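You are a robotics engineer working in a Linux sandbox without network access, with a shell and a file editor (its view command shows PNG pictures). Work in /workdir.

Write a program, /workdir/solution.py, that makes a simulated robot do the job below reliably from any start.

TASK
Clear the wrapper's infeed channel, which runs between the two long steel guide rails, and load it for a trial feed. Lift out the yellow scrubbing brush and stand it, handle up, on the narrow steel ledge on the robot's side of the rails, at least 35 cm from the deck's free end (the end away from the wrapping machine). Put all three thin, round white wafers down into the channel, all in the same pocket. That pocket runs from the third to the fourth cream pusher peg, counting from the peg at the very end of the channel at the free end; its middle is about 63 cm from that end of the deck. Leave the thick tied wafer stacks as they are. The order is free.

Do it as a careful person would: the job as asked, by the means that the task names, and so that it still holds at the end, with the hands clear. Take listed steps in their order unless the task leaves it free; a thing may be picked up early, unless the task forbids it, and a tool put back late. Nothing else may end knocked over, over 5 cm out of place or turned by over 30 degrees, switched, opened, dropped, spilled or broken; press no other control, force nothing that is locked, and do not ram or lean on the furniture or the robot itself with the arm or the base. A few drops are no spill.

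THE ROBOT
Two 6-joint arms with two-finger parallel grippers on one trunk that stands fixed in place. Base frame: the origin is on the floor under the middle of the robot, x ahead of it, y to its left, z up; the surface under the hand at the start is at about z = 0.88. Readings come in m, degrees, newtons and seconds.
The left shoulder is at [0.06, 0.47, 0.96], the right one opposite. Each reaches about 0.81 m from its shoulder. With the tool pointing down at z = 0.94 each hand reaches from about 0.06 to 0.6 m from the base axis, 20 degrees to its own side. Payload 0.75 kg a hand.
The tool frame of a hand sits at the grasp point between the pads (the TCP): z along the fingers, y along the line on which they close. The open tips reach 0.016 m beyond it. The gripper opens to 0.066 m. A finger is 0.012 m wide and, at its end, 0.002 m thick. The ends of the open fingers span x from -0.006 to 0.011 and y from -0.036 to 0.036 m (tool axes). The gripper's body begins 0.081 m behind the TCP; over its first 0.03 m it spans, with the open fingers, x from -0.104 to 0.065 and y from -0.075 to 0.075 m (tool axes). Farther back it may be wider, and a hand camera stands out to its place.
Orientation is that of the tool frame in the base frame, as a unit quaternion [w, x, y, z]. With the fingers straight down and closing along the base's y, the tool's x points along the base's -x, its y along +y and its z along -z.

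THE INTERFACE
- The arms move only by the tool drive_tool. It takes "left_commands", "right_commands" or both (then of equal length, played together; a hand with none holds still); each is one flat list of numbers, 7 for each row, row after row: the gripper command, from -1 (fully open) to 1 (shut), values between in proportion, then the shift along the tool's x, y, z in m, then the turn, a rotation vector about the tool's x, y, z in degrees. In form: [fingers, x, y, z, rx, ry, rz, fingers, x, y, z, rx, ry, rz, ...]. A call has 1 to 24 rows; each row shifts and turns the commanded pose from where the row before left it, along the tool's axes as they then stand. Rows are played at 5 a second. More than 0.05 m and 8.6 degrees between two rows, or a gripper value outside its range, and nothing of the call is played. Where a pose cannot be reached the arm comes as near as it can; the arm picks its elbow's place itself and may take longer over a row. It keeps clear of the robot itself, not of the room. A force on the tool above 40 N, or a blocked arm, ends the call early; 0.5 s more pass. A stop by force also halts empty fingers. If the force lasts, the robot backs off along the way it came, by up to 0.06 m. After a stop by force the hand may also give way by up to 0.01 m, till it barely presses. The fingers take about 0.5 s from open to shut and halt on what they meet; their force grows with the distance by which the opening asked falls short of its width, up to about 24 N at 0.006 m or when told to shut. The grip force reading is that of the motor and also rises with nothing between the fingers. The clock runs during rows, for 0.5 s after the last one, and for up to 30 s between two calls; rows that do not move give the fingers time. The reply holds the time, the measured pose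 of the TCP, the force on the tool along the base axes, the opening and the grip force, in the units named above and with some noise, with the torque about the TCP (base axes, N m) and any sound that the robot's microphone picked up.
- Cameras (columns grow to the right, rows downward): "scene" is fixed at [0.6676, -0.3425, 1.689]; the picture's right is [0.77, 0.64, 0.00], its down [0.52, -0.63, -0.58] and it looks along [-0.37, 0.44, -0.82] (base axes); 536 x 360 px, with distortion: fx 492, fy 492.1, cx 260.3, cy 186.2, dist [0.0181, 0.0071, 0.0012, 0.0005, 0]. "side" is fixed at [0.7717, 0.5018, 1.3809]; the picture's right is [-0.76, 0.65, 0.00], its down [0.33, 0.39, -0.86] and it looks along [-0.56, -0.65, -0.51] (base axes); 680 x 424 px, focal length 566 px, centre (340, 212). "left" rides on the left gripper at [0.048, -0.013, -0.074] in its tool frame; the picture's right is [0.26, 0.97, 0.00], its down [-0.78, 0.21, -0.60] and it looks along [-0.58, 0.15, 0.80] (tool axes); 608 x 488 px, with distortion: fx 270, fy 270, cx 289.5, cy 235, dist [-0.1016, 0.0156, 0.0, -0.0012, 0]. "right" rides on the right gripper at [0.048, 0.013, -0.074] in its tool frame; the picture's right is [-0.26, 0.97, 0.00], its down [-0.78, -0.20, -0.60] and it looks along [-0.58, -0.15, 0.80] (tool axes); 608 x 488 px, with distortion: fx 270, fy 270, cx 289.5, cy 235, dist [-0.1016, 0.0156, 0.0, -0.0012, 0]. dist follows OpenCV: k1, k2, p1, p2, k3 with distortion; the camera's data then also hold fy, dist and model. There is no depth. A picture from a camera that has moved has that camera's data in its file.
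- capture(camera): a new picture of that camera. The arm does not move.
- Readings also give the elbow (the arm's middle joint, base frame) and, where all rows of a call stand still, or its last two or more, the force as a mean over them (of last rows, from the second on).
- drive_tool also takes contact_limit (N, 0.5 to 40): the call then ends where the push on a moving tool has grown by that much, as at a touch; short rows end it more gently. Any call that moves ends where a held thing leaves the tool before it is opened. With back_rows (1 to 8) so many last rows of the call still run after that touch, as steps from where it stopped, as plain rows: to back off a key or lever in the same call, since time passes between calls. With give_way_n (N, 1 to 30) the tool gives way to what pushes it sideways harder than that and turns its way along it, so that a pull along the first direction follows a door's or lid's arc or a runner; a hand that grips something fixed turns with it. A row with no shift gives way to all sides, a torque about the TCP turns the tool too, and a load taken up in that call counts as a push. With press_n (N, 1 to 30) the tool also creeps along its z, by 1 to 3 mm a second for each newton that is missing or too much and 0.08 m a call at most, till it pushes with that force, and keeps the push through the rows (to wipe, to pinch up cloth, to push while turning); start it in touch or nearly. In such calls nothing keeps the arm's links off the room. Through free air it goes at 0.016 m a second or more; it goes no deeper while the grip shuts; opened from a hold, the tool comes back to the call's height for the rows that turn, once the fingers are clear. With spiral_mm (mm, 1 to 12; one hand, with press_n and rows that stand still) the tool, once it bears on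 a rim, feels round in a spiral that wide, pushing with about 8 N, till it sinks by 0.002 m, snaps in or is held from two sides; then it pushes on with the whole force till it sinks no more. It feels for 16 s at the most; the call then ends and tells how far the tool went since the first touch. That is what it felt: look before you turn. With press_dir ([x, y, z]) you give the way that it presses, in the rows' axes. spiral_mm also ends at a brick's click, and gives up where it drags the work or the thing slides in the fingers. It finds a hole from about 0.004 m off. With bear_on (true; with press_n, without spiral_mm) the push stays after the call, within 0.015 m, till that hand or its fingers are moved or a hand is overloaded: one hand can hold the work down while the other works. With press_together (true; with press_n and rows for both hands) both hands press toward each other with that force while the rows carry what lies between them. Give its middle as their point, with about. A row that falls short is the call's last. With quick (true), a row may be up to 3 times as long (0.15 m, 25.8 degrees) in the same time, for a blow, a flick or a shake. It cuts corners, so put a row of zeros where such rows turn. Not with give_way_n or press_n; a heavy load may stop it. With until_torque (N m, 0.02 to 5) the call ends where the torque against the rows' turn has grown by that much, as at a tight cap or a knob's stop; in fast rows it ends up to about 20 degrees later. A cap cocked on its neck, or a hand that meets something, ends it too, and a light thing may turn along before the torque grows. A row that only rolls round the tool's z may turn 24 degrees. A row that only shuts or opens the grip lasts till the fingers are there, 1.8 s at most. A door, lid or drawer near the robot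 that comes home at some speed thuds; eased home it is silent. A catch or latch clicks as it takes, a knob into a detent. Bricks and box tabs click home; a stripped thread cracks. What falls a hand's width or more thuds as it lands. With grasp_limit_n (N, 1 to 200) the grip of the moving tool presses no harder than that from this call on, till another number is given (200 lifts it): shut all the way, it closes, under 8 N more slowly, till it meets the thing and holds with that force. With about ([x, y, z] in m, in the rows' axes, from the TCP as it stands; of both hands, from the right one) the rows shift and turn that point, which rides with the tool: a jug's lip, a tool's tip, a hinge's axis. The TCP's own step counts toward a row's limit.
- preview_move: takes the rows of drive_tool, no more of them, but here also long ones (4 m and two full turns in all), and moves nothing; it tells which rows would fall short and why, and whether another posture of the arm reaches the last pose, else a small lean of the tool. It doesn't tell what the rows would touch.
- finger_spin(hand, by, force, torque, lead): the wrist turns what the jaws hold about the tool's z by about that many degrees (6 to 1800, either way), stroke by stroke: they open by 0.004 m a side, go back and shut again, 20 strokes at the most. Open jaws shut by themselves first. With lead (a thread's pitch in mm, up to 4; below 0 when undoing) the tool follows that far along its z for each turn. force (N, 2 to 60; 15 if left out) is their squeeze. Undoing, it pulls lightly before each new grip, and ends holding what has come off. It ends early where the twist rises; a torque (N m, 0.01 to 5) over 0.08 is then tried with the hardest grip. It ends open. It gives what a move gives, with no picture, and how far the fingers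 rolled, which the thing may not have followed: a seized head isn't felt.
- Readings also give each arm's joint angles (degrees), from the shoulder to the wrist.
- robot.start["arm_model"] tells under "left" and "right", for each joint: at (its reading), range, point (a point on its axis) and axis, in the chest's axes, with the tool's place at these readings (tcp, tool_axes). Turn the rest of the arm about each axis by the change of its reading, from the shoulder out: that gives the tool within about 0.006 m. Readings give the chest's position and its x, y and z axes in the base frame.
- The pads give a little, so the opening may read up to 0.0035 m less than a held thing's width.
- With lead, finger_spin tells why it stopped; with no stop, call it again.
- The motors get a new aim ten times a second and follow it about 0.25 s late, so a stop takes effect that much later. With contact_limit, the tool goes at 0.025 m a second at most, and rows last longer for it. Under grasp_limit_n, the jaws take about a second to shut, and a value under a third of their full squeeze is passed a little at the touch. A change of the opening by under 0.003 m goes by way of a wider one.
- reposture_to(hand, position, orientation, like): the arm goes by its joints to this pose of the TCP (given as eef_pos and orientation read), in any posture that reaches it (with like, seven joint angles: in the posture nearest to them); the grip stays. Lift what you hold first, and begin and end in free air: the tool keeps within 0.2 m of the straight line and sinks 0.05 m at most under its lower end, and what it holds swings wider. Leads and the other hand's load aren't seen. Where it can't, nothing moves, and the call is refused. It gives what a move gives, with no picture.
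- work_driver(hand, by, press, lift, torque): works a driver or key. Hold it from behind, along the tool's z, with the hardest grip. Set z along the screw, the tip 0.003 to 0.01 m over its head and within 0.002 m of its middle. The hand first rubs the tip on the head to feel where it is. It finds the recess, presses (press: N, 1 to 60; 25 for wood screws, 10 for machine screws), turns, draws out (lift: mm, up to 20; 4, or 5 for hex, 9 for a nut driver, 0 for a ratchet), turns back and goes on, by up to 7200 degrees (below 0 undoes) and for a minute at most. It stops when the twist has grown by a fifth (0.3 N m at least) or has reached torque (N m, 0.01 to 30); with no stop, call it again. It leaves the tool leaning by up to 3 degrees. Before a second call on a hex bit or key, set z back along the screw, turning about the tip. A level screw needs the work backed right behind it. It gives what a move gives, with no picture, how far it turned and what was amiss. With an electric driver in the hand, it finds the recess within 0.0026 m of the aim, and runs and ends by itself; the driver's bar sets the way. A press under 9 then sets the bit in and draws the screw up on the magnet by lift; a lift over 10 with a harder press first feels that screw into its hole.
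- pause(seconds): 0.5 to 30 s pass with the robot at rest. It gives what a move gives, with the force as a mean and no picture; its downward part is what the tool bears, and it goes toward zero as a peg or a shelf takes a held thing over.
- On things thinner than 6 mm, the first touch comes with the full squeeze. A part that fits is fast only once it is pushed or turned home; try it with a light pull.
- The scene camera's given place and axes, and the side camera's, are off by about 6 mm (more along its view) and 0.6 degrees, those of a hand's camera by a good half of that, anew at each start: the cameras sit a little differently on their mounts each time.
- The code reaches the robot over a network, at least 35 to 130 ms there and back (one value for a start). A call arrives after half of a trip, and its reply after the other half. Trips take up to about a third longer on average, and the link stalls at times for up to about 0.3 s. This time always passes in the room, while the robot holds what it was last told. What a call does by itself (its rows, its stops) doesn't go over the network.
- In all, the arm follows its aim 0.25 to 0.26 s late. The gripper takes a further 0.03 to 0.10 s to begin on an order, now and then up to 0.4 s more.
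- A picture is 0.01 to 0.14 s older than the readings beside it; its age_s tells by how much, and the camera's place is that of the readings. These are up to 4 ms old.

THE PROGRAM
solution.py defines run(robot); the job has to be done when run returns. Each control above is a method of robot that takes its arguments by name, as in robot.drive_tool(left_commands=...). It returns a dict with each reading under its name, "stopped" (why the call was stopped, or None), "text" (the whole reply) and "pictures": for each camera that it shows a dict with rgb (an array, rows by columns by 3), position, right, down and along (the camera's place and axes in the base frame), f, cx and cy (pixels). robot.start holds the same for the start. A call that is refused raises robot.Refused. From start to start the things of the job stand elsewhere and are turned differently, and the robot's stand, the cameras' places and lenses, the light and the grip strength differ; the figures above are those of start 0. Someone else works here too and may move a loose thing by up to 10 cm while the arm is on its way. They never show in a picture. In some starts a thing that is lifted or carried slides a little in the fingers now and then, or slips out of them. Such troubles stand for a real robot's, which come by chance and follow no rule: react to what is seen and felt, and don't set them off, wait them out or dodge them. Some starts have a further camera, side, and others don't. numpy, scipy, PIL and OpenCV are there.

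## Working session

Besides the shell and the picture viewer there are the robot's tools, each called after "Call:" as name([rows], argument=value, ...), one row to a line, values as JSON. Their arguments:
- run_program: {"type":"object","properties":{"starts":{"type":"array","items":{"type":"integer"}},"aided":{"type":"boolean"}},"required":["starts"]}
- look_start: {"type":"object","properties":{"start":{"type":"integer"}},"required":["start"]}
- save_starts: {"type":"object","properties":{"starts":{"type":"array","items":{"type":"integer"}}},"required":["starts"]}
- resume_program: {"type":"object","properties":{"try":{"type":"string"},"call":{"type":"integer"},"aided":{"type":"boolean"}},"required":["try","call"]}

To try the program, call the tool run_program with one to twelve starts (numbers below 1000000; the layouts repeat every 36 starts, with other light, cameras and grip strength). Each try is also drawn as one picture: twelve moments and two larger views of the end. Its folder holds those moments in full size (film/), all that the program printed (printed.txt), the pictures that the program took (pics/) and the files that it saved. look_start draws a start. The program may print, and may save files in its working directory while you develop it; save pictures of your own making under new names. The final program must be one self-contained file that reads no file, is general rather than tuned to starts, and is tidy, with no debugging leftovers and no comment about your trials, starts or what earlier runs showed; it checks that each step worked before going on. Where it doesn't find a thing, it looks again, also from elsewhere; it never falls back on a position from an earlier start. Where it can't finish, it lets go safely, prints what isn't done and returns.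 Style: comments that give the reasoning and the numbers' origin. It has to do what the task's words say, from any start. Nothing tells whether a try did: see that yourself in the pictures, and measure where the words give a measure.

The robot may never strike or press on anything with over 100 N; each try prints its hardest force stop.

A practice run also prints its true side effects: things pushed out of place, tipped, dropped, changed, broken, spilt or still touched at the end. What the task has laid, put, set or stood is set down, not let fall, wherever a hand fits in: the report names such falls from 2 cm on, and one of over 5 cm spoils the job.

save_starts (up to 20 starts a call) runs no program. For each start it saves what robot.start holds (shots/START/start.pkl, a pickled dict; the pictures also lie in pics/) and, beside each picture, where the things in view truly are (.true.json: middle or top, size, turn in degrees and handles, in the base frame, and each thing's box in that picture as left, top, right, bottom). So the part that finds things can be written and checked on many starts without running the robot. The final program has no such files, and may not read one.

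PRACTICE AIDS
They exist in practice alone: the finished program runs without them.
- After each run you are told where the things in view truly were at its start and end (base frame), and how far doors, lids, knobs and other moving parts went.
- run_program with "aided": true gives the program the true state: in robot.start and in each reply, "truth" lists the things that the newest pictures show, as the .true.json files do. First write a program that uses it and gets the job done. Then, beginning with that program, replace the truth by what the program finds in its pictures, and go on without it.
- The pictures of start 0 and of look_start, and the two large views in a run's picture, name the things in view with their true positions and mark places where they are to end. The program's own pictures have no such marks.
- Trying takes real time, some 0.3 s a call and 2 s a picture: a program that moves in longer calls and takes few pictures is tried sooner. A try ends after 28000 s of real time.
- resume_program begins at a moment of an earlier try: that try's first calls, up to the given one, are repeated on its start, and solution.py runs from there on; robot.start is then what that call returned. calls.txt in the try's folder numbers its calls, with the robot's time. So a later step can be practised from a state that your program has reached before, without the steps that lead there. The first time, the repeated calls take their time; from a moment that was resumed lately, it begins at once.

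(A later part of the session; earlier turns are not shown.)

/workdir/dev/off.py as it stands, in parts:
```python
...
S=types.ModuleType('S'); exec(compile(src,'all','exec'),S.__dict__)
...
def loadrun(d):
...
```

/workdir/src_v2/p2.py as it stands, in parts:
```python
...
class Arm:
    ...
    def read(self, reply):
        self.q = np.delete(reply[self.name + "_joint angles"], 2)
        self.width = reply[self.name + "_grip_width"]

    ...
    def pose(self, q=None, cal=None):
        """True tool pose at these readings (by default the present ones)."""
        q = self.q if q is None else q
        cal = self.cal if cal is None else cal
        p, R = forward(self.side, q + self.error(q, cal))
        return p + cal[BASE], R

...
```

```bash
cd /workdir && ls runs/023_start1001/pics | grep png | head -40 | tr '\n' ' '; echo; cat runs/023_start1001/pics/$(ls runs/023_start1001/pics | grep json | sed -n 8p) | head -c 700; echo; sed -n 40,70p runs/023_start1001/calls.txt | tr '\n' ';'
cd dev; cat > t25.py <<'P'
from off import *
# contact height: calibrated fingertip z after each press move, less the wafer's top
rows=[]
for d in sorted(glob.glob('/workdir/runs/02[124]*')+glob.glob('/workdir/runs/017*')):
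    J,V,log=loadrun(d); out=[]
    for i,(n,k,r) in enumerate(log):
        name=[x for x in k if x.endswith('commands')][0].split('_')[0]; arm=J.left if name=='left' else J.right
        if (n-1) in V and V[n-1].arm is arm and V[n-1].width<0.001 and r[name+'_grip_width']<0.001:
            arm.read(r); p,R=arm.pose(); c=np.array([[x,y,0.016] for x in(-.006,.011) for y in(-.002,.002)])@R.T; z=p[2]+c[:,2].min()-0.884
            if z<0.02 and len(k[name+'_commands'])<=49:
                F=r[name+'_contact_force']; rad=np.linalg.norm((p-S.SHOULDER*[1,arm.side,1])[:2]); out.append('%s%+.0f/%.0fN'%(name[0],z*1000,np.linalg.norm(F))); rows.append((z*1000,F[2],np.linalg.norm(F),rad,R[2,2]))
    print(d.split('/')[-1],'bz %.0f %.0f'%(J.left.cal[16]*1000,J.right.cal[16]*1000),' '.join(out))
rows=np.array(rows); print(len(rows),np.percentile(rows,[0,5,50,95,100],axis=0))
P
python3 t25.py
```

```text
000_left.png 000_right.png 000_scene.png 000_side.png 003_scene.png 005_left.png 007_left.png 010_left.png 012_left.png 014_left.png 017_left.png 019_left.png 022_left.png 027_right.png 030_right.png 032_right.png 034_right.png 037_right.png 039_right.png 042_right.png 044_right.png 048_right.png 051_right.png 053_right.png 056_right.png 058_right.png 062_right.png 065_right.png 077_right.png 079_right.png 082_right.png 087_right.png 089_right.png 091_right.png 100_right.png 102_right.png 105_right.png 107_right.png 118_right.png 120_right.png 
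{"position": [0.3038, 0.1844, 1.1877], "right": [-0.2527, 0.9614, -0.1092], "down": [0.8793, 0.2752, 0.3888], "along": [0.4038, 0.0022, -0.9148], "f": 270.0, "cx": 289.5, "cy": 235.0, "fy": 270.0, "dist": [-0.1016, 0.0156, 0.0, -0.0012, 0], "model": "radial", "age_s": 0.049}
40 62.0 s capture;41 67.6 s drive_tool;42 67.7 s capture;43 71.2 s drive_tool;44 71.3 s capture;45 73.8 s drive_tool;46 73.9 s capture;47 78.1 s drive_tool;48 78.2 s capture;49 80.1 s drive_tool;50 81.1 s drive_tool;51 81.2 s capture;52 82.9 s drive_tool;53 83.9 s drive_tool;54 84.0 s capture;55 85.9 s drive_tool;56 87.5 s drive_tool;57 91.7 s drive_tool;58 93.2 s drive_tool;59 94.2 s drive_tool;60 95.4 s drive_tool;61 97.9 s drive_tool;62 99.3 s drive_tool;63 99.4 s capture;64 102.7 s drive_tool;65 102.9 s capture;66 104.7 s drive_tool;67 104.8 s capture;68 106.6 s drive_tool;69 108.5 s drive_tool;70 113.1 s drive_tool;017_start12 bz -5 -6 r+14/8N r-4/18N r+11/8N r-3/15N r+13/9N r-3/20N r+14/22N r-5/12N r+11/8N r-5/18N r+11/20N r-6/11N r+14/19N r-5/9N
017_start2 bz -0 0 r+11/19N r+11/19N r+12/7N r+11/7N r+0/22N
017_start29 bz -2 2 r+12/7N r+0/20N r+13/8N r+0/27N r+11/20N r+1/11N r+12/8N r+0/22N r+12/7N r+13/7N
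017_start3 bz 4 1 l+12/6N l+14/5N l+10/7N l+10/16N l+0/20N l+10/6N l+0/20N r+7/7N r-0/19N l+10/6N l+11/7N l+9/7N
017_start32 bz 15 -3 
017_start34 bz -1 -0 l+13/24N l-0/12N l+11/25N l-0/17N l+12/7N l-0/20N l+13/20N l-0/19N l+13/20N l-1/24N l+13/24N l-1/11N l+11/22N l-1/21N
017_start5 bz 1 -0 r+10/18N r+12/23N r-1/23N r+13/8N r-0/22N
017_start8 bz 1 0 l+13/8N l+10/8N r+10/8N r+0/21N r+10/8N r+0/16N r+10/6N r+0/20N r+10/8N r-0/17N r+11/9N r-0/22N r+10/8N r-0/14N
021_start29 bz -2 1 r+0/25N r+12/7N r+0/19N r+13/8N r+1/29N r+0/23N r+14/23N r+1/14N r+12/7N r+1/22N
021_start32 bz 3 -1 l+12/21N l+1/21N l+12/8N l+1/20N l+15/20N l-1/12N l+10/12N l-1/11N
021_start34 bz -1 -0 l+14/16N l-1/11N l+11/8N l+9/8N l+11/8N l+13/24N l-1/12N l+11/22N l-0/11N l+12/19N l+0/23N l+12/22N l-0/20N
021_start41 bz 2 -1 r+9/20N r-0/24N r+11/8N r+0/20N r+11/23N r-0/22N r+11/13N r-0/22N l+11/8N l+13/9N r+10/4N r+1/11N
021_start44 bz 2 -1 r+11/8N r+0/22N r+11/8N r-0/22N r+8/22N r+0/21N r+10/8N l+12/7N l+10/8N r+10/8N r+10/9N
021_start5 bz 1 1 r+10/22N r-1/21N r+12/8N r-1/16N r-0/21N r+11/13N r-0/17N r+15/10N r-0/21N r+12/9N r-0/12N
021_start65 bz -4 -2 r+2/29N r+4/26N r+12/18N r+12/18N r+3/30N r+11/9N r+12/7N r+11/7N r+13/8N
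021_start8 bz 1 -0 r+12/5N r-0/25N r+11/8N r-1/21N r+11/8N r-0/21N r+10/22N r-0/20N r+14/8N r-1/20N l+12/8N l-1/21N r+10/9N r-1/20N
022_start0 bz -0 0 l+11/8N l+12/7N l+10/7N l+14/5N l+10/22N l+10/7N l+11/7N l+13/21N l-1/13N l+10/5N l+8/8N l+13/8N l+8/5N l+9/8N l+11/7N r+0/22N l+10/7N l+0/21N
022_start13 bz 2 2 r+12/7N r+0/24N r+12/8N r+12/7N r+11/17N r-0/21N r+14/8N r+11/7N r+0/25N l+13/7N l+13/8N r+8/7N r+9/6N
022_start17 bz 3 -0 l+11/7N l+11/6N l+11/7N l+12/7N l+0/15N l+10/7N l+12/5N l+13/6N l+8/6N r-0/19N l+0/16N
022_start23 bz 3 1 l+11/7N l-0/18N l+13/7N l+0/19N l+10/7N l+10/7N l+10/8N l+12/6N l+11/8N l+9/7N l+12/20N l-0/21N l+11/7N l+10/7N l+12/7N l-0/15N l+12/7N l+1/20N l+12/21N l-0/20N l+10/6N l+9/7N
022_start25 bz -1 1 r+12/6N r-0/24N r+12/7N r+12/7N r+11/7N r+0/23N r+11/8N r+0/25N r+11/6N r-0/22N r+12/8N r+0/19N r+12/16N r-0/21N r+12/7N r+0/24N l+11/6N l-1/14N r+12/7N r-1/16N
024_start1001 bz 15 4 r+13/7N r+6/36N r+13/7N r+7/33N r+12/7N r+8/33N r+13/7N r+7/35N r+13/18N r+13/18N r+12/8N r+8/34N r+12/22N r+14/23N r+12/8N r+10/26N
262 [[-6.3433 -2.4     4.3151  0.2881 -0.9916]
 [-0.8407 -0.7     5.9981  0.3521 -0.991 ]
 [10.2026  6.8    11.9043  0.4739 -0.9899]
 [13.2187 23.99   25.0048  0.6155 -0.8635]
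 [15.0125 35.4    35.8921  0.6637 -0.7771]]
```

```bash
cd /workdir; wc -l src/*.py; cat src/p8.py
```

```text
  225 src/p1.py
  224 src/p2.py
  160 src/p3.py
  267 src/p4.py
   67 src/p5.py
  244 src/p6.py
  272 src/p7.py
  367 src/p8.py
   79 src/p9.py
 1905 total


# --------------------------------------------------------------------------
# The wafers
# --------------------------------------------------------------------------

PRESS = 0.007           # aiming this far into a wafer presses with 5 to 10 N, as the arm gives about 1 mm a newton
INSET = 0.007           # a wafer ready to be pinched has its centre this far inside the edge
TIP_GAP = 0.007         # the lower fingertip rises this far outside the edge, whose lip it could catch on
PINCH_PITCH = 16        # as level as the finger slide can be brought over the robot's base plate
WAFER_RIM = np.insert(ring(24) * WAFER_R, 1, 0.0, axis=1)      # a pinched wafer's rim, in tool axes
LAY_AHEAD = 0.04        # a wafer is laid this far past the pocket's middle, to keep the fingers off the peg behind


def wafer_hold(arm, heading, pitch):
    """Tool axes that hold a wafer with one finger over it and one under; the arms mirror each other."""
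    return frame(aim(heading * arm.side, pitch), UP * arm.side)


class Sliding(Watch):
    """Slides a lying wafer by pressing on it with the shut fingertips."""

    def route_is_free(self, route):
        """Whether a wafer can slide along the route without coming any closer than it is to what is near."""
        points, level = subdivide(route, 0.01), self.surface(route[0])[0]
        gaps = [np.linalg.norm(points - other, axis=1) - 2 * WAFER_R for other in self.wafers
                if np.linalg.norm(other - route[0]) > 0.04 and self.surface(other)[0] == level]
        for low, high in self.boxes():
            if high[2] > level + 0.005:
                outside = np.maximum(np.maximum(low[:2] - points, points - high[:2]), 0)
                gaps.append(np.linalg.norm(outside, axis=1) - WAFER_R)
        return (all(self.surface(point)[0] == level for point in points)
                and all(gap.min() >= min(0.006, gap[0] - 0.001) for gap in gaps))

    def slide_pose(self, centre, R, height):
        """TCP with the lowest corner of the shut fingertips this high over the wafer.

        They touch it 6 mm from its centre away from the edge, so that it cannot be tipped over the edge.
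        """
        corners = np.array([[x, y, TIP] for x in (-0.006, 0.011) for y in (-0.002, 0.002)]) @ R.T
        lowest = corners[:, 2].min()
        weights = np.exp((lowest - corners[:, 2]) / 0.002)
        level, edge = self.surface(centre)
        shift = [0.006 if centre[0] - edge < 0.06 or level == DECK else -0.006, 0]
        return at_height(centre + shift - weights @ corners[:, :2] / weights.sum(), level + WAFER_T + height - lowest)

    def slide_hover(self, centre, R):
        """TCP above a wafer, drawn aside so that the camera sees all of it past the fingers."""
        return self.on_wafer(centre) - R[:, 2] * 0.045 + UP * 0.037 - R[:, 0] * 0.03

    def plan_slide(self, arm, route):
        """Tool axes for sliding a wafer along the route, and the joints to look at it from."""
        skin, boxes, options = hand_skin(0.0), self.boxes(), []
        for pitch, heading, roll in itertools.product((82, 70, 60, 52), range(-90, 91, 22), (0, 40, -40, 80, -80)):
            R = frame(aim(heading, pitch), aim(heading + 90, 0)) @ turn(2, roll)
            ends = arm.solve_all([(self.slide_hover(point, R), R) for point in (route[0], route[-1])])
            if ends is not None and min(q[4] for q in ends) > 30:
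                # In a stretched arm the joints' friction alone reads as nearly the 40 N that stop a move.
                stretch = max(0.0, 65 - min(q[2] for q in ends))
                cost = 0.4 * np.abs(ends[0] - arm.q).max() + 1.5 * (90 - pitch) + 0.3 * abs(ends[0][3]) + 3 * stretch
                options.append((cost, len(options), R))
        for cost, _, R in sorted(options):
            # The fingertips are checked as if 12 mm higher, since they are meant to touch.
            poses = [(self.slide_hover(route[0], R), R)]
            poses += [(self.slide_pose(point, R, 0.012), R) for point in subdivide(route, 0.03)]
            poses += [(self.slide_hover(route[-1], R), R)]
            path = clear_path(arm, poses, skin, boxes, 0.011)
            if path is not None:
                return cost, R, path[0]
        return None

    def slide_to(self, wafer, goals, arms=None):
        """Slide a wafer to the first goal that it has a free way to; returns its new centre and a view of it."""
        for goal in np.array(goals):
            lanes = [wafer[0], self.cx + OUTER_LANE, self.cx - 0.2, self.cx - 0.155]
            routes = [[wafer, goal]] + [[wafer, np.array([x, wafer[1]]), np.array([x, goal[1]]), goal] for x in lanes]
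            for route in filter(self.route_is_free, routes):
                plans = [(arm, plan) for arm in arms or self.arms if (plan := self.plan_slide(arm, route))]
                if plans:
                    # A change of arms has to be worth its time.
                    arm, (_, R, hover) = min(plans, key=lambda o: o[1][0] + 30 * (o[0] is not self.active))
                    return self.slide(arm, route, R, hover)
        return None

    def come_over(self, arm, wafer, R, hover):
        """Look at a wafer from the hover joints, then bring the fingertips just over it; returns its centre."""
        self.go(arm, hover, grip=1)
        if arm.width > 0.001:
            arm.set_grip(1)
        view = self.snap(arm)
        centre, seen_in = self.find_wafer(arm, wafer, view)
        if np.linalg.norm(centre - wafer) > 0.012:
            raise Setback("a wafer has been moved")
        if seen_in is not view:
            self.go(arm, hover, grip=1)
        arm.line(self.slide_pose(centre, R, 0.012), R, step=0.015)
        arm.settle()
        return centre

    def slide(self, arm, route, R, hover):
        start = self.come_over(arm, route[0], R, hover)
        # Had it been moved just now, the fingertips might shove it off the deck by its rim.
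        # They hide most of it from here, so in case of doubt it is looked at again from above.
        glimpse = fit_disc(self.snap(arm), start, self.on_wafer(start)[2], 0.2)
        if glimpse is None or np.linalg.norm(glimpse - start) > 0.008:
            arm.line(self.slide_hover(start, R))
            start = self.come_over(arm, route[0], R, hover)
        # A short slide is a correction, meant from wherever the wafer is seen to be.
        short_way = np.linalg.norm(route[-1] - route[0]) < 0.02
        route = [start] + [point + (start - route[0]) * short_way for point in route[1:]]
        origin = arm.pose()[0] - self.slide_pose(start, R, 0.012)
        self.forget_wafer(start)
        self.wafers.append(route[-1])
        pressed = self.slide_pose(start, R, -PRESS) - at_height(start, 0.0)
        arm.line(at_height(start, 0.0) + pressed, step=0.005, touching=True)
        path = arm.solve_all([(at_height(point, 0.0) + pressed, R) for point in subdivide(route, 0.009)[1:]])
        if path is None:
            raise Setback("a wafer cannot be slid that far")
        arm.follow(path, touching=True)
        # The soft arm trails by some millimetres; the wafer is where the fingertips are, so that is made up.
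        for _ in range(2):
            short = at_height(at_height(route[-1], 0.0) + pressed + origin - arm.pose()[0], 0.0)
            if np.linalg.norm(short) > 0.0012:
                arm.line(arm.pose(arm.target)[0] + 0.8 * short, step=0.003, touching=True)
        # Slacken the sideways pull before lifting, or it would flick the wafer on.
        arm.line(at_height(arm.pose()[0], arm.pose(arm.target)[0][2]), touching=True)
        arm.line(arm.pose()[0] + UP * 0.014, step=0.004, touching=True)
        arm.line(self.slide_hover(route[-1], R))
        return self.find_wafer(arm, route[-1], self.snap(arm))


class WaferWork(Sliding):
    """Brings a wafer to the edge, pinches it there and lays it in the pocket."""

    def __init__(self, robot):
        super().__init__(robot)
        self.loader = self.lay_pose = self.lay_width = None
        self.pile_seen = False      # whether the wafer laid last was seen to lie flat in the pocket

    def lay_poses(self, arm, heading, pitch, held=TIP + INSET + TIP_GAP):
        """Tool axes, and the TCP over the pocket, down in it, drawn out from under the wafer, and clear.

        held is how far the wafer's centre lies beyond the TCP.
        """
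        R = wafer_hold(arm, heading, pitch)
        ahead = aim(heading * arm.side, 0)
        sine, cosine = np.sin(np.radians(pitch)), np.cos(np.radians(pitch))
        # Falling flat about its leading rim, the wafer's centre comes back toward the near wall.
        # It is led by that much, as far as the far wall allows with 3.5 mm to spare.
        room = WALL - 0.0035 - WAFER_R * np.hypot(ahead[1], ahead[0] * cosine)
        lead = np.clip(room, 0, WAFER_R * (1 - cosine) * ahead[0])
        floor = DECK + WAFER_T * self.loaded
        centre = [self.cx + lead, self.y0 - LAY_AHEAD * arm.side, floor + 0.002 + WAFER_R * sine]
        down = centre - R[:, 2] * held
        slope = aim(-90 * arm.side, pitch + 8)
        over = down + slope * (RAIL_TOP + 0.014 - floor) / slope[2]
        out = down + [0, 0.03 * arm.side, 0.003]
        return R, over, down, out, out - aim(heading * arm.side, 68) * 0.06

    def choose_loader(self):
        """The arm, heading, pitch and opening that let a wafer down lowest.

        The wafer sinks on the lower finger as the jaws open. The more nearly the hand points
        along the channel, the farther that finger can open down between the rails.
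        """
        boxes, options = self.boxes(brush=False), []
        for arm, heading, pitch in itertools.product(self.arms, range(-80, -25, 10), range(42, 61, 3)):
            R, *stages = self.lay_poses(arm, heading, pitch)
            path = arm.solve_all([(p, R) for p in stages])
            if path is None or min(q[2] for q in path) < Q_LOW[2] + 5 or min(q[4] for q in path) < 28:
                continue
            for width in np.arange(OPENING, 0.011, -0.009):
                if all(arm.gap(q, hand_skin(width), boxes) > 0.005 for q in path[1:]):
                    lower_tip = stages[1] + R @ [0, -arm.side * width / 2, TIP]
                    # A nearly straight elbow follows badly, so it counts against a posture.
                    strain = max(0.0, 45 - min(q[2] for q in path)) * 0.0005
                    options.append((lower_tip[2] + strain, len(options), arm, heading, pitch, width))
                    break
        if not options:
            raise Setback("the pocket is out of reach")
        self.loader, *self.lay_pose, self.lay_width = min(options)[2:]

    def pinch_poses(self, centre, inset, heading):
        """Tool axes, how far beyond the TCP the wafer's centre will be, and the TCP at each stage of the pinch."""
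        arm = self.loader
        R = wafer_hold(arm, heading, PINCH_PITCH)
        ahead, upward = aim(heading * arm.side, 0), R[:, 1] * arm.side
        # A turned fingertip reaches nearer to the edge with its corner.
        reach = (inset + TIP_GAP + 0.008 * abs(ahead[1])) / ahead[0]
        tip = at_height(centre, self.surface(centre)[0]) - ahead * reach

        def tcp(lower_tip, width):
            return lower_tip - R[:, 2] * TIP + upward * width / 2

        under = tcp(tip - UP * 0.012, OPENING)
        back = under - ahead * 0.035
        raised = tcp(tip + UP * 0.002, OPENING)
        # Shut, the wafer slopes with the fingers and its far rim is still on the deck.
        shut = tcp(tip + UP * ((WAFER_R + reach) * np.sin(np.radians(PINCH_PITCH)) + 0.001), 0.0)
        return R, TIP + reach, back + UP * 0.085, back, under, raised, shut

    def plan_carry(self, start, heading, held):
        """Joint path from the pinch to over the pocket: low along the ledge, crossing the rail only there."""
        arm, boxes = self.loader, self.boxes()
        lay_heading, lay_pitch = self.lay_pose
        R, over, *_ = self.lay_poses(arm, *self.lay_pose, held)
        end = over + R[:, 2] * held
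        first = start + wafer_hold(arm, heading, PINCH_PITCH)[:, 2] * held
        floor = self.surface(first)[0]
        high = end[2] - WAFER_R * np.sin(np.radians(lay_pitch))
        skin = np.vstack([hand_skin(WAFER_T), WAFER_RIM + [0, 0, held]])
        levels = (floor + 0.022, max(floor + 0.022, high), DECK + BRUSH_TOP + 0.02)
        lanes = self.cx + np.array([-0.19, -0.245]) if floor == DECK else [first[0] + 0.015]
        for level, lane, share in itertools.product(levels, lanes, (1.0, 0.6, 0.2)):
            # Each key is x, y and lowest z of the wafer, the tool's heading and its pitch.
            middle = heading + (lay_heading - heading) * share
            keys = [[*first[:2], floor + 0.001, heading, PINCH_PITCH],
                    [first[0] + 0.01, first[1], floor + 0.02, heading, 26],
                    [lane, first[1], level, heading, lay_pitch],
                    [lane, end[1], level, middle, lay_pitch],
                    [lane + 0.02, end[1], max(level, high), middle, lay_pitch],
                    [end[0], end[1], max(level, high), lay_heading, lay_pitch],
                    [end[0], end[1], high, lay_heading, lay_pitch]]
            scale = np.array([1, 1, 1, 0.003, 0.003])      # 6 degrees count as one step of 18 mm
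            steps = subdivide(np.array(keys) * scale, 0.018)[1:] / scale
            # Where the tool swings past the line of the forearm, it has to dip to keep the wrist bent.
            swing = np.sin(np.pi * np.clip((steps[:, 3] - heading) / (lay_heading - heading), 0, 1))
            for dip in (0, 12, 24):
                poses = []
                for (x, y, z, h, pitch), bend in zip(steps, swing):
                    R = wafer_hold(arm, h, pitch + dip * bend)
                    poses.append((np.array([x, y, z - WAFER_R * R[2, 2]]) - R[:, 2] * held, R))
                path = arm.solve_all(poses)
                if (path is not None and min(q[4] for q in path) > 22
                        and all(arm.gap(q, skin, boxes) > 0.008 for q in path[2:])):
                    return path
        return None

    def plan_pinch(self, centre, inset, headings=(0, -12, 12, -24)):
        """The heading in which the loader can pinch a wafer here, and its way to the pocket; or None."""
        for heading in headings:
            R, held, *stages = self.pinch_poses(centre, inset, heading)
            # The fingers are meant to come close here; the rest of the hand is checked.
            if clear_path(self.loader, [(p, R) for p in stages], BODY, self.boxes(), 0.006):
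                path = self.plan_carry(stages[-1], heading, held)
                if path is not None:
                    return heading, path
        return None

    def pinch_places(self, wafer):
        """Places on the edge, nearest first, about which the loader can pinch a wafer squarely."""
        x = self.surface(wafer)[1] + INSET
        # Not far out on the other arm's side, where the loader is at full stretch.
        ys = np.arange(-0.04, 0.27, 0.02) * self.loader.side
        for y in sorted(ys, key=lambda y: abs(y - wafer[1]) + 0.3 * abs(y - self.y0)):
            if all(self.plan_pinch(np.array([x, y + dy]), INSET, [0]) for dy in (-0.012, 0.012)):
                yield np.array([x, y])

    def inset(self, centre, view):
        """How far inside the edge a wafer's centre lies, by the deck's edge beside it where that shows."""
        level, edge = self.surface(centre)
        if level == DECK:
            points = find_line(view, self.cx, EDGE, 0.006, centre[1] + np.array([-0.09, -0.06, 0.06, 0.09]))
            edge = np.median(points[:, 0]) if len(points) > 1 else edge
        return centre[0] - edge

    def bring_to_edge(self):
        """Slide the handiest wafer to the edge, within the loader's reach; returns its centre and inset."""
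        arm = self.loader
        for wafer in sorted(self.wafers, key=lambda w: -w[1] * arm.side * (w[1] * arm.side < 0.25) + 0.3 * w[0]):
            place = next(self.pinch_places(wafer), None)
            if place is not None and np.linalg.norm(wafer - place) < 0.02:
                break
            # A long slide may end some millimetres off, so it stops short of the brink.
            result = self.slide_to(wafer, [goal + [0.004, 0] for goal in itertools.islice(self.pinch_places(wafer), 9)])
            if result is not None:
                wafer = result[0]
                break
        else:
            raise Setback("no wafer has a free way to the edge")
        # The hand will pass close by the brush, which someone may have moved.
        if min(abs(self.brush[0][1] - y) for y in (wafer[1], self.y0)) < 0.4:
            self.find_brush()
        centre, view = self.find_wafer(arm, wafer)
        for _ in range(5):
            inset = self.inset(centre, view)
            if abs(inset - INSET) < 0.004:
                return centre, inset
            result = self.slide_to(centre, [centre + [INSET - inset, 0]], [arm])
            if result is None:
                break
            centre, view = result
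        raise Setback("a wafer could not be brought to the edge")

    def pinch(self, centre, inset):
        """Take the wafer by its overhang; returns how far beyond the TCP it is held, and its way to the pocket."""
        arm = self.loader
        plan = self.plan_pinch(centre, inset)
        if plan is None:
            raise Setback("the wafer cannot be pinched where it lies")
        heading, path = plan
        R, held, above, back, under, raised, shut = self.pinch_poses(centre, inset, heading)
        self.go(arm, arm.solve(above, R), grip=-1)
        arm.line(back)
        arm.settle(0.003)
        arm.line(under, step=0.008)
        arm.settle()
        # Rise to the wafer with open jaws first: caught under the deck's lip, the hand will not follow.
        arm.line(raised, step=0.004, touching=True)
        if arm.pose()[0][2] < raised[2] - 0.006:
            arm.line(back, step=0.008, touching=True)
            raise Setback("the lower finger met the edge")
        arm.line(shut, step=0.004, grip=1, rest=3, touching=True)
        self.forget_wafer(centre)
        if not 0.0012 < arm.width < 0.008:
            raise Setback("the jaws did not close on the wafer")
        arm.load = WAFER_RIM + [0, 0, held]
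        return held, path

    def lay(self, held):
        """From over the pocket, let the wafer down into it."""
        arm = self.loader
        R, over, down, out, clear = self.lay_poses(arm, *self.lay_pose, held)
        arm.line(over + (down - over) * 0.25, step=0.007)
        arm.settle(0.004)
        arm.line(down, step=0.007, touching=True)
        if arm.width < 0.0012:
            raise Setback("the wafer slipped out")
        # The wafer sinks on the lower finger, which then slides out from under it.
        arm.let_go(grip_for(self.lay_width))
        arm.line(out, step=0.003, touching=True)
        arm.line(clear, step=0.012)

    def load_wafer(self):
        """Bring one wafer into the pocket."""
        if not self.wafers:
            self.search_ledge(3 - self.loaded)
        if not self.wafers:
            raise Setback("no further wafer was found")
        if self.loader is None:
            self.choose_loader()
        arm = self.loader
        held, path = self.pinch(*self.bring_to_edge())
        try:
            arm.follow(path)
            self.lay(held)
        except Setback as setback:
            print("Setback:", setback)
            self.recover()
        self.account_for(arm.parted_at)

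    def account_for(self, place):
        """Find out where the wafer that left the hand at this place has come to lie."""
        def missing():
            return len(self.wafers) < max(known + 1, 3 - self.loaded)

        X, known, tried = place[0] - self.cx, len(self.wafers), []
        # Short of the channel's middle, it may have stayed on the near rail or on the ledge.
        while X < -WALL / 2 and missing() and len(tried) < 3:
            tried.append(self.look_with_either(at_height(place, DECK), distance=0.26, unlike=tried))
            self.note_wafers(tried[-1])
        if X > RAIL_FOOT - 0.02 and missing():
            self.pile_seen = self.lies_in_pocket(self.loaded + 1)
            if not self.pile_seen:
                self.search_ledge(3 - self.loaded, sides=1)
            # One that is nowhere outside is taken to be in the pocket, so that the next is laid above it.
            self.loaded += missing()
```

```bash
cd /workdir; cat src/p1.py src/p2.py
```

```text
"""Clear the wrapper's infeed channel and load one pocket with three wafers.

The wafers (74 mm) are wider than the jaws open (66 mm), so each is slid to
the deck's edge with a fingertip, pinched by the part that overhangs and laid
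into the channel at a slant. The joint readings are some degrees off, so the
hand cameras first calibrate both arms against the wafers and the deck's lines.

Units are metres and degrees. Lower-case x, y, z are base axes. X is x less the
channel's centre line, Y is y less the middle of the pocket that is to be loaded.
"""
import collections
import functools
import itertools

import cv2
import numpy as np
from scipy.ndimage import gaussian_filter1d, map_coordinates, maximum_filter1d
from scipy.optimize import least_squares
from scipy.spatial.transform import Rotation

# The machine's build. The robot stands square to it, so only the centre line
# and the place of the pocket along it have to be found.
DECK = 0.88             # top of the deck, which is also the channel's floor
RAIL_TOP = 0.925        # top of the rails and of the pegs
EDGE = -0.275           # X of the deck's edge on the robot's side
RAIL_FOOT = -0.11       # X where the ledge meets the near rail
WALL = 0.04             # half the channel's width
FREE_END = -0.628       # Y of the deck's free end (the task's "about 63 cm")
PEG_PITCH = 0.215
PEGS = (np.arange(5) - 2.5) * PEG_PITCH   # Y of the first five; Y = 0 is between 3rd and 4th

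# The loose things.
WAFER_R = 0.037
WAFER_T = 0.004
BRUSH_MIDDLE = 0.042    # heights above the bristle tips: its middle,
BRUSH_HANDLE = 0.075    # the axis of its handle
BRUSH_TOP = 0.087       # and its top

# The arms, from robot.start["arm_model"]; its third joint is a dummy and is left out.
SHOULDER = np.array([0.06, 0.47, 0.96])
UPPER_ARM = np.array([0.06, 0.0, 0.30])
FOREARM = 0.30
HAND = 0.1997           # wrist centre to TCP
TIP = 0.016             # TCP to fingertips
OPENING = 0.066
# Inside the joints' ranges, and clear of the straight elbow and the straight
# wrist, where a small step of the tool needs a large one of the joints.
Q_LOW = np.array([-120.0, -95.0, 27.0, -165.0, 15.0, -168.0])
Q_HIGH = np.array([120.0, 66.0, 152.0, 165.0, 120.0, 168.0])
PARK = np.array([0.0, -20.0, 80.0, 0.0, 100.0, 0.0])    # hand high, before its own shoulder

UP = np.array([0.0, 0.0, 1.0])


class Setback(Exception):
    """A step did not go as meant; the job is to be looked over and taken up again."""


# --------------------------------------------------------------------------
# Geometry
# --------------------------------------------------------------------------

def unit(v):
    v = np.asarray(v, float)
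    return v / np.linalg.norm(v)


def turn(axis, degrees):
    """Rotation matrix (or a stack of them) about axis 0, 1 or 2."""
    a = np.radians(degrees)
    i, j = (axis + 1) % 3, (axis + 2) % 3
    R = np.zeros(np.shape(a) + (3, 3))
    R[..., axis, axis] = 1.0
    R[..., i, i] = R[..., j, j] = np.cos(a)
    R[..., j, i] = np.sin(a)
    R[..., i, j] = -R[..., j, i]
    return R


def rotvec(R):
    return Rotation.from_matrix(R).as_rotvec(degrees=True)


def matrix(vector):
    return Rotation.from_rotvec(vector, degrees=True).as_matrix()


def aim(heading, pitch):
    """Unit vector with this heading from the x axis, pitched down from the level."""
    h, p = np.radians([heading, pitch])
    return np.array([np.cos(h) * np.cos(p), np.sin(h) * np.cos(p), -np.sin(p)])


def frame(z, y):
    """Tool orientation with the fingers along z, closing as nearly along y as may be."""
    z = unit(z)
    y = unit(np.asarray(y, float) - z * (z @ y))
    return np.column_stack([np.cross(y, z), y, z])


def ring(count):
    a = np.arange(count) * 2 * np.pi / count
    return np.column_stack([np.cos(a), np.sin(a)])


def at_height(xy, z):
    xy = np.asarray(xy, float)[..., :2]
    return np.concatenate([xy, np.broadcast_to(z, xy.shape[:-1])[..., None]], axis=-1)


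def subdivide(points, step):
    """The polyline, with points added so that none is farther than step from the next."""
    points = np.asarray(points, float)
    out = [points[0]]
        out.extend(np.linspace(a, b, int(np.ceil(np.linalg.norm(b - a) / step)) + 1)[1:])
    return np.array(out)


def links(side, q):
    """Shoulder, elbow, wrist centre and tool axes; side is +1 for left, -1 for right."""
    q = np.moveaxis(np.asarray(q, float), -1, 0)
    upper = turn(2, -side * q[0]) @ turn(1, q[1])
    fore = upper @ turn(1, q[2])
    R = fore @ turn(2, -side * q[3]) @ turn(1, q[4]) @ turn(2, -side * q[5])
    shoulder = SHOULDER * [1, side, 1]
    elbow = shoulder + upper @ UPPER_ARM
    return shoulder, elbow, elbow + fore[..., 2] * FOREARM, R


def forward(side, q):
    _, _, wrist, R = links(side, q)
    return wrist + R[..., 2] * HAND, R


def inverse(side, p, R):
    """Joints for a tool pose, elbow up and wrist bent the usual way; None beyond reach."""
    w = p - R[:, 2] * HAND - SHOULDER * [1, side, 1]
    upper = np.linalg.norm(UPPER_ARM)
    crank = np.arctan2(UPPER_ARM[0], UPPER_ARM[2])
    cosine = (w @ w - upper ** 2 - FOREARM ** 2) / (2 * upper * FOREARM)
    if abs(cosine) >= 1:
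        return None
    bend = np.arccos(cosine)
    lean = (np.arctan2(np.hypot(w[0], w[1]), w[2])
            - np.arctan2(FOREARM * np.sin(bend), upper + FOREARM * np.cos(bend)))
    swing, q1, q2 = np.degrees([np.arctan2(w[1], w[0]), lean - crank, bend + crank])
    M = (turn(2, swing) @ turn(1, q1 + q2)).T @ R
    q3, q4, q5 = np.degrees([np.arctan2(M[1, 2], M[0, 2]), np.arccos(np.clip(M[2, 2], -1, 1)),
                             np.arctan2(M[2, 1], -M[2, 0])])
    return np.array([-side * swing, q1, q2, -side * q3, q4, -side * q5])


def levers(q):
    """How hard the arm's weight turns shoulder and elbow, as level lever arms in m."""
    q = np.radians(q)
    pitch = q[..., 1] + q[..., 2]
    hand = np.cos(pitch) * np.cos(q[..., 3]) * np.sin(q[..., 4]) + np.sin(pitch) * np.cos(q[..., 4])
    out = np.zeros(q.shape)
    # The hand's mass sits 0.07 m from the wrist; 1.5 adds the upper arm's own weight.
    out[..., 2] = FOREARM * np.sin(pitch) + 0.07 * hand
    out[..., 1] = out[..., 2] + 1.5 * (UPPER_ARM[0] * np.cos(q[..., 1]) + UPPER_ARM[2] * np.sin(q[..., 1]))
    return out


# --------------------------------------------------------------------------
# Clearance between an arm and the room
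# --------------------------------------------------------------------------

def box_skin(low, high, step):
    """Points on the surface of a box."""
    axes = [np.linspace(a, b, int(np.ceil((b - a) / step)) + 1) for a, b in zip(low, high)]
    points = np.stack(np.meshgrid(*axes), -1).reshape(-1, 3)
    return points[(np.isclose(points, low) | np.isclose(points, high)).any(axis=1)]


def finger_skin():
    """Points on the finger on the tool's +y side when shut: a wedge that grows toward its root."""
    points = []
    for z in np.linspace(TIP, -0.08, 13):
        thick = np.interp(z, [-0.06, -0.035, -0.025, TIP], [0.042, 0.036, 0.022, 0.002])
        half = np.interp(z, [-0.06, TIP], [0.02, 0.007])
        points += [[x, y, z] for x in np.linspace(-half, half, 4) for y in (0.0, thick)]
    return np.array(points)


FINGER = finger_skin()
# The finger slide, the housing on one side of it, the camera on the other, and the wrist.
BODY = np.vstack([box_skin([-0.04, -0.075, -0.125], [0.04, 0.075, -0.081], 0.022),
                  box_skin([-0.104, -0.035, -0.15], [-0.04, 0.035, -0.081], 0.025),
                  box_skin([0.03, -0.035, -0.11], [0.066, 0.035, -0.068], 0.025),
                  box_skin([-0.04, -0.04, -0.22], [0.04, 0.04, -0.125], 0.04)])


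@functools.lru_cache(maxsize=32)
def hand_skin(width):
    finger = FINGER + [0, width / 2, 0]
    return np.vstack([finger, finger * [1, -1, 1], BODY])


def box_gap(points, boxes):
    """Least distance from the points to boxes given as (low, high); below 0 inside one."""
    d = np.maximum(boxes[:, 0] - points[:, None], points[:, None] - boxes[:, 1])
    return float((np.linalg.norm(np.maximum(d, 0), axis=2) + np.minimum(d.max(axis=2), 0)).min())


def machine_boxes(cx, y0):
    """What stands fixed, and the tied stacks, which must not be touched."""
    boxes = [[[EDGE, FREE_END, 0.80], [0.30, 1.2, DECK]],
             [[RAIL_FOOT, -0.57, DECK], [-WALL, 1.2, RAIL_TOP]],
             [[WALL, -0.57, DECK], [-RAIL_FOOT, 1.2, RAIL_TOP]],
             [[-0.16, -0.47, DECK], [RAIL_FOOT, -0.41, 0.90]],      # the near rail's bracket
             [[RAIL_FOOT, 0.12, RAIL_TOP], [-0.085, 0.15, 0.931]],  # a crumb on that rail
             [[-WALL, 0.33, DECK], [WALL, 1.2, 0.96]],              # stacks in the channel,
             [[-0.26, 0.60, DECK], [RAIL_FOOT, 1.2, 0.96]],         # on the ledge
             [[0.13, -0.50, DECK], [0.30, 1.2, 0.96]],              # and beyond the far rail
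             [[EDGE, 0.95, DECK], [0.30, 2.0, 1.5]]]                # the wrapping machine
    boxes += [[[-0.006, y - 0.006, DECK], [0.006, y + 0.006, RAIL_TOP]] for y in PEGS]
    stand = [[[-0.4, -0.62, 0.0], [0.175, 0.62, 0.833]]]            # the robot's own base plate
    return np.vstack([np.array(boxes) + [cx, y0, 0], stand])


# Until the machine is found, everything up to the height of the brush counts as solid.
UNKNOWN_ROOM = np.array([[[0.2, -2.0, 0.0], [2.0, 2.0, DECK + BRUSH_TOP]],
                         [[-0.4, -0.62, 0.0], [0.2, 0.62, 0.833]]])


# --------------------------------------------------------------------------
# One arm
# --------------------------------------------------------------------------

# Calibration of an arm: offsets of the six joints (degrees), their flex under
# the arm's weight (degrees per m of lever), the camera's turn (degrees) and
# shift (m) on its mount, and the shoulder's shift (m). SPREAD is how far each is
# expected to stray: the task gives 2 to 6 degrees for the tool, mostly in the rolls.
OFFSET, FLEX, CAM_TURN, CAM_SHIFT, BASE = slice(0, 6), slice(6, 8), slice(8, 11), slice(11, 14), slice(14, 17)
SPREAD = np.array([1, 1, 1, 3, 1.5, 3, 1, 1, 0.4, 0.4, 0.4] + [0.0008] * 3 + [0.008, 0.004, 0.003])

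# The soft joints rest short of their aim: by the sag (degrees per m of lever),
# and against the way they last moved by friction, which grows with the load.
SAG = np.array([0, -2.5, -1.7, 0, 0, 0])
FRICTION = np.array([0.19, 0.45, 0.0, 0.25, 0.25, 0.19])
LOAD_FRICTION = np.array([0, 1.25, 1.6, 0, 0, 0])
STRETCHED = 50      # with the elbow bent less than this, friction reads as 30 N or more


class Arm:
    """Moves one arm along joint paths, in terms of where the tool truly is."""

    def __init__(self, robot, name):
        self.robot, self.name = robot, name
        self.side = 1 if name == "left" else -1
        self.cal = np.zeros(len(SPREAD))
        self.cal_prior = np.zeros(len(SPREAD))
        self.grip = -1.0
        self.load = None            # points on the thing in hand, in tool axes
        self.parted_at = None       # where the last such thing left the hand
        self.white_level = 0.0
        self.read(robot.start)
        self.resync()
        # The camera's nominal place and axes in the tool frame.
        picture = robot.start["pictures"][name]
        R = Rotation.from_quat(np.roll(robot.start[name + "_orientation"], -1)).as_matrix()
        self.eye = R.T @ (np.asarray(picture["position"]) - robot.start[name + "_eef_pos"])
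        self.eye_axes = R.T @ picture_axes(picture)

    def read(self, reply):
        self.q = np.delete(reply[self.name + "_joint angles"], 2)
        self.width = reply[self.name + "_grip_width"]

    def resync(self):
        """After a stop the robot's aim is where the arm stands."""
        self.target = self.q.copy()
        self.sent = self.q + SAG * levers(self.q)
        self.way = np.zeros(6)
        self.bias = np.zeros(6)

    def error(self, q, cal):
        """True joint angles less their readings."""
        return cal[OFFSET] + levers(q) * np.r_[0, cal[FLEX], 0, 0, 0]

    def pose(self, q=None, cal=None):
        """True tool pose at these readings (by default the present ones)."""
        q = self.q if q is None else q
        cal = self.cal if cal is None else cal
        p, R = forward(self.side, q + self.error(q, cal))
        return p + cal[BASE], R

    def solve(self, p, R):
        """Readings at which the tool truly has this pose, or None."""
        q = inverse(self.side, np.asarray(p) - self.cal[BASE], R)
        if q is None or np.any(q < Q_LOW) or np.any(q > Q_HIGH):
            return None
        return q - self.error(q - self.cal[OFFSET], self.cal)

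    def solve_all(self, poses):
        """Joint path through the poses; None if one is out of reach or a joint would wrap round."""
        path = []
        for p, R in poses:
            q = self.solve(p, R)
            if q is None or (path and np.abs(q - path[-1]).max() > 90):
                return None
            path.append(q)
        return path

    def gap(self, q, skin, boxes):
        """Clearance of the hand (skin, in tool axes) and the forearm from the boxes."""
        p, R = self.pose(q)
        _, elbow, wrist, _ = links(self.side, q)
        return min(box_gap(p + skin @ R.T, boxes), box_gap(np.linspace(elbow, wrist, 6), boxes) - 0.045)

    def steps(self, a, b, shift, angle):
        """Joint steps from a (left out) to b that each move the tool by no more than this."""
        for n in itertools.count(1):
            path = np.linspace(a, b, n + 1)
            p, R = forward(self.side, path)
            turns = rotvec(R[:-1].transpose(0, 2, 1) @ R[1:])
            if (np.linalg.norm(np.diff(p, axis=0), axis=1).max() < shift
                    and np.linalg.norm(turns, axis=1).max() < angle):
                return list(path[1:])

    def overshoot(self, q):
        """The aim at which the joints come to rest at q."""
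        lever = levers(q)
        return q + SAG * lever + self.bias + self.way * (FRICTION + LOAD_FRICTION * np.abs(lever))

    def follow(self, path, grip=None, rest=1, touching=False, retries=2):
        """Drive through joint targets, aiming past them by sag and friction.

        The grip changes evenly on the way. In free air what is left of the miss
        is learnt; when touching, the miss is the push and is left alone.
        """
        before, sent = self.q, [self.sent]
        grips = np.linspace(self.grip, self.grip if grip is None else grip, len(path) + 1)[1:]
        rows = []
        for q, self.grip in zip(path, grips):
            way, self.way = self.way, np.clip(self.way + (q - self.target) * 10, -1, 1)
            # A joint that turns back stands still till its slack is taken up, and the tool
            # would dip by centimetres meanwhile; so the slack is taken up first.
            turns_back = np.abs(self.way - way)[1:3].max() > 1 and np.abs(q - self.target)[1:3].max() > 1.5
            for stage in [self.target] * int(turns_back) + [q]:
                for step in self.steps(sent[-1], self.overshoot(stage), 0.049, 8.5):    # a row's limits
                    (p0, R0), (p1, R1) = forward(self.side, sent[-1]), forward(self.side, step)
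                    rows.append([self.grip, *(R0.T @ (p1 - p0)), *rotvec(R0.T @ R1)])
                    sent.append(step)
            self.target = q
        rows += [[self.grip, 0, 0, 0, 0, 0, 0]] * rest
        for first in range(0, len(rows), 24):
            commands = [float(v) for row in rows[first:first + 24] for v in row]
            try:
                reply = self.robot.drive_tool(**{self.name + "_commands": commands})
            except self.robot.Refused as refusal:
                self.target = self.q.copy()
                raise Setback(f"the {self.name} arm refused a move: {refusal}") from refusal
            self.read(reply)
            self.sent = sent[min(first + 24, len(sent) - 1)]
            if reply["stopped"]:
                self.resync()
                # In a stretched arm the joints' friction alone may read as the 40 N that stop a move.
                if retries and not touching and self.q[2] < STRETCHED and "force" in reply["stopped"]:
                    nearest = np.abs(np.array(path) - self.q).max(axis=1).argmin()
                    return self.follow(path[nearest:], rest=rest, retries=retries - 1)
                raise Setback(f"the {self.name} arm {reply['stopped']}")
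        if not touching:
            miss = self.target - self.q
            if np.abs(miss).max() > 8:
                self.target = self.q.copy()
                raise Setback(f"the {self.name} arm fell short of its aim")
            self.bias += 0.5 * miss * ((np.abs(self.q - before) > 0.25) & (np.abs(self.way) > 0.99))

    def line(self, p, R=None, step=0.02, **how):
        """Straight move of the tool from its present aim, by step a row."""
        p0, R0 = self.pose(self.target)
        swing = np.zeros(3) if R is None else rotvec(R0.T @ R)
        n = int(max(1, np.ceil(np.linalg.norm(p - p0) / step), np.ceil(np.linalg.norm(swing) / 6)))
        path = self.solve_all([(p0 + (p - p0) * t, R0 @ matrix(swing * t)) for t in np.arange(1, n + 1) / n])
        if path is None:
            raise Setback(f"the {self.name} arm cannot reach that far")
        self.follow(path, **how)

    def settle(self, tolerance=0.0015):
        """Nudge the first three joints till the tool is at its aim."""
        for _ in range(3):
            p = self.pose()[0]
            miss = self.pose(self.target)[0] - p
            if np.linalg.norm(miss) < tolerance:
                return
            slopes = (self.pose(self.q + np.eye(6)[:3])[0] - p).T
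            # Damped by 1 mm a degree: along a stretched arm a small miss would take a large turn.
            nudge = np.r_[np.linalg.solve(slopes.T @ slopes + 1e-6 * np.eye(3), slopes.T @ miss), 0, 0, 0]
            nudge[np.abs(nudge) < 0.08] = 0
            self.bias += self.sent - self.overshoot(self.target) + 0.9 * nudge
            self.way = np.where(nudge, np.sign(nudge), self.way)
            self.follow([self.target], touching=True)

    def set_grip(self, grip, touching=False, rows=1):
        self.follow([self.target] * rows, grip=grip, rest=3, touching=touching)

    def let_go(self, grip):
        """Open slowly, so that what is held settles rather than drops; and note where that was."""
        if self.load is not None:
            p, R = self.pose()
            self.parted_at, self.load = p + R @ self.load.mean(axis=0), None
        self.set_grip(grip, touching=True, rows=8)

    def touch_down(self, farthest):
        """Sink by small steps till the hand lags because its load is borne; then ease the push."""
        def lag():
            return self.pose()[0][2] - self.pose(self.target)[0][2]

        free = lag()
        for _ in range(round(farthest / 0.004)):
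            self.line(self.pose(self.target)[0] - UP * 0.004, step=0.002, touching=True)
            if lag() > free + 0.006:        # friction alone holds it back by up to 4 mm
                self.line(self.pose()[0] - UP * 0.004, touching=True)
                break

    def lower(self, boxes):
        """Go straight down till the load, or else the hand, meets what is beneath."""
        p, R = self.pose(self.target)
        points, drop = p + np.vstack([hand_skin(self.width), self.load]) @ R.T, 0.0
        while drop < 0.12 and box_gap(points - UP * drop, boxes) > 0:
            drop += 0.003
        self.line(p - UP * max(0.0, drop - 0.02), step=0.005, touching=True)
        self.touch_down(0.032)

    def withdraw(self, boxes):
        """Draw the hand 6 cm up and back, by the straight way that leaves most room."""
        p, R = self.pose(self.target)
        skin, options = hand_skin(self.width), []
        for back, near, length in itertools.product((0.5, 0, 1.5, 4), (0, 0.5, 1.5), (0.06, 0.035)):
            shift = unit(UP - R[:, 2] * back + unit(SHOULDER * [1, self.side, 1] - p) * near) * length
            path = self.solve_all([(p + shift * t, R) for t in (0.15, 0.3, 0.6, 1.0)])
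            if path is not None:
                room = sum(min(self.gap(q, skin, boxes), 0.02) for q in path) + length - 0.004 * near
                options.append((-round(room, 3), len(options), shift))
        if options:
            self.line(p + min(options)[2], step=0.012)

    def travel(self, q, boxes, grip=None):
        """Go to q by the joints with an empty hand, arching over whatever is in the way."""
        skin = hand_skin(OPENING)
        wanted = min(0.03, self.gap(self.target, skin, boxes) - 0.004, self.gap(q, skin, boxes) - 0.004)
        for arch in (0, 6, 12, 20, 30, 45):
            path = np.array([self.target] + self.steps(self.target, q, 0.035, 7.5))
            path[:, 1] -= arch * np.sin(np.linspace(0, np.pi, len(path)))
            if all(self.gap(step, skin, boxes) >= wanted for step in path[1:]):
                return self.follow(path[1:], grip=grip)
        raise Setback(f"the {self.name} arm has no free way")
```

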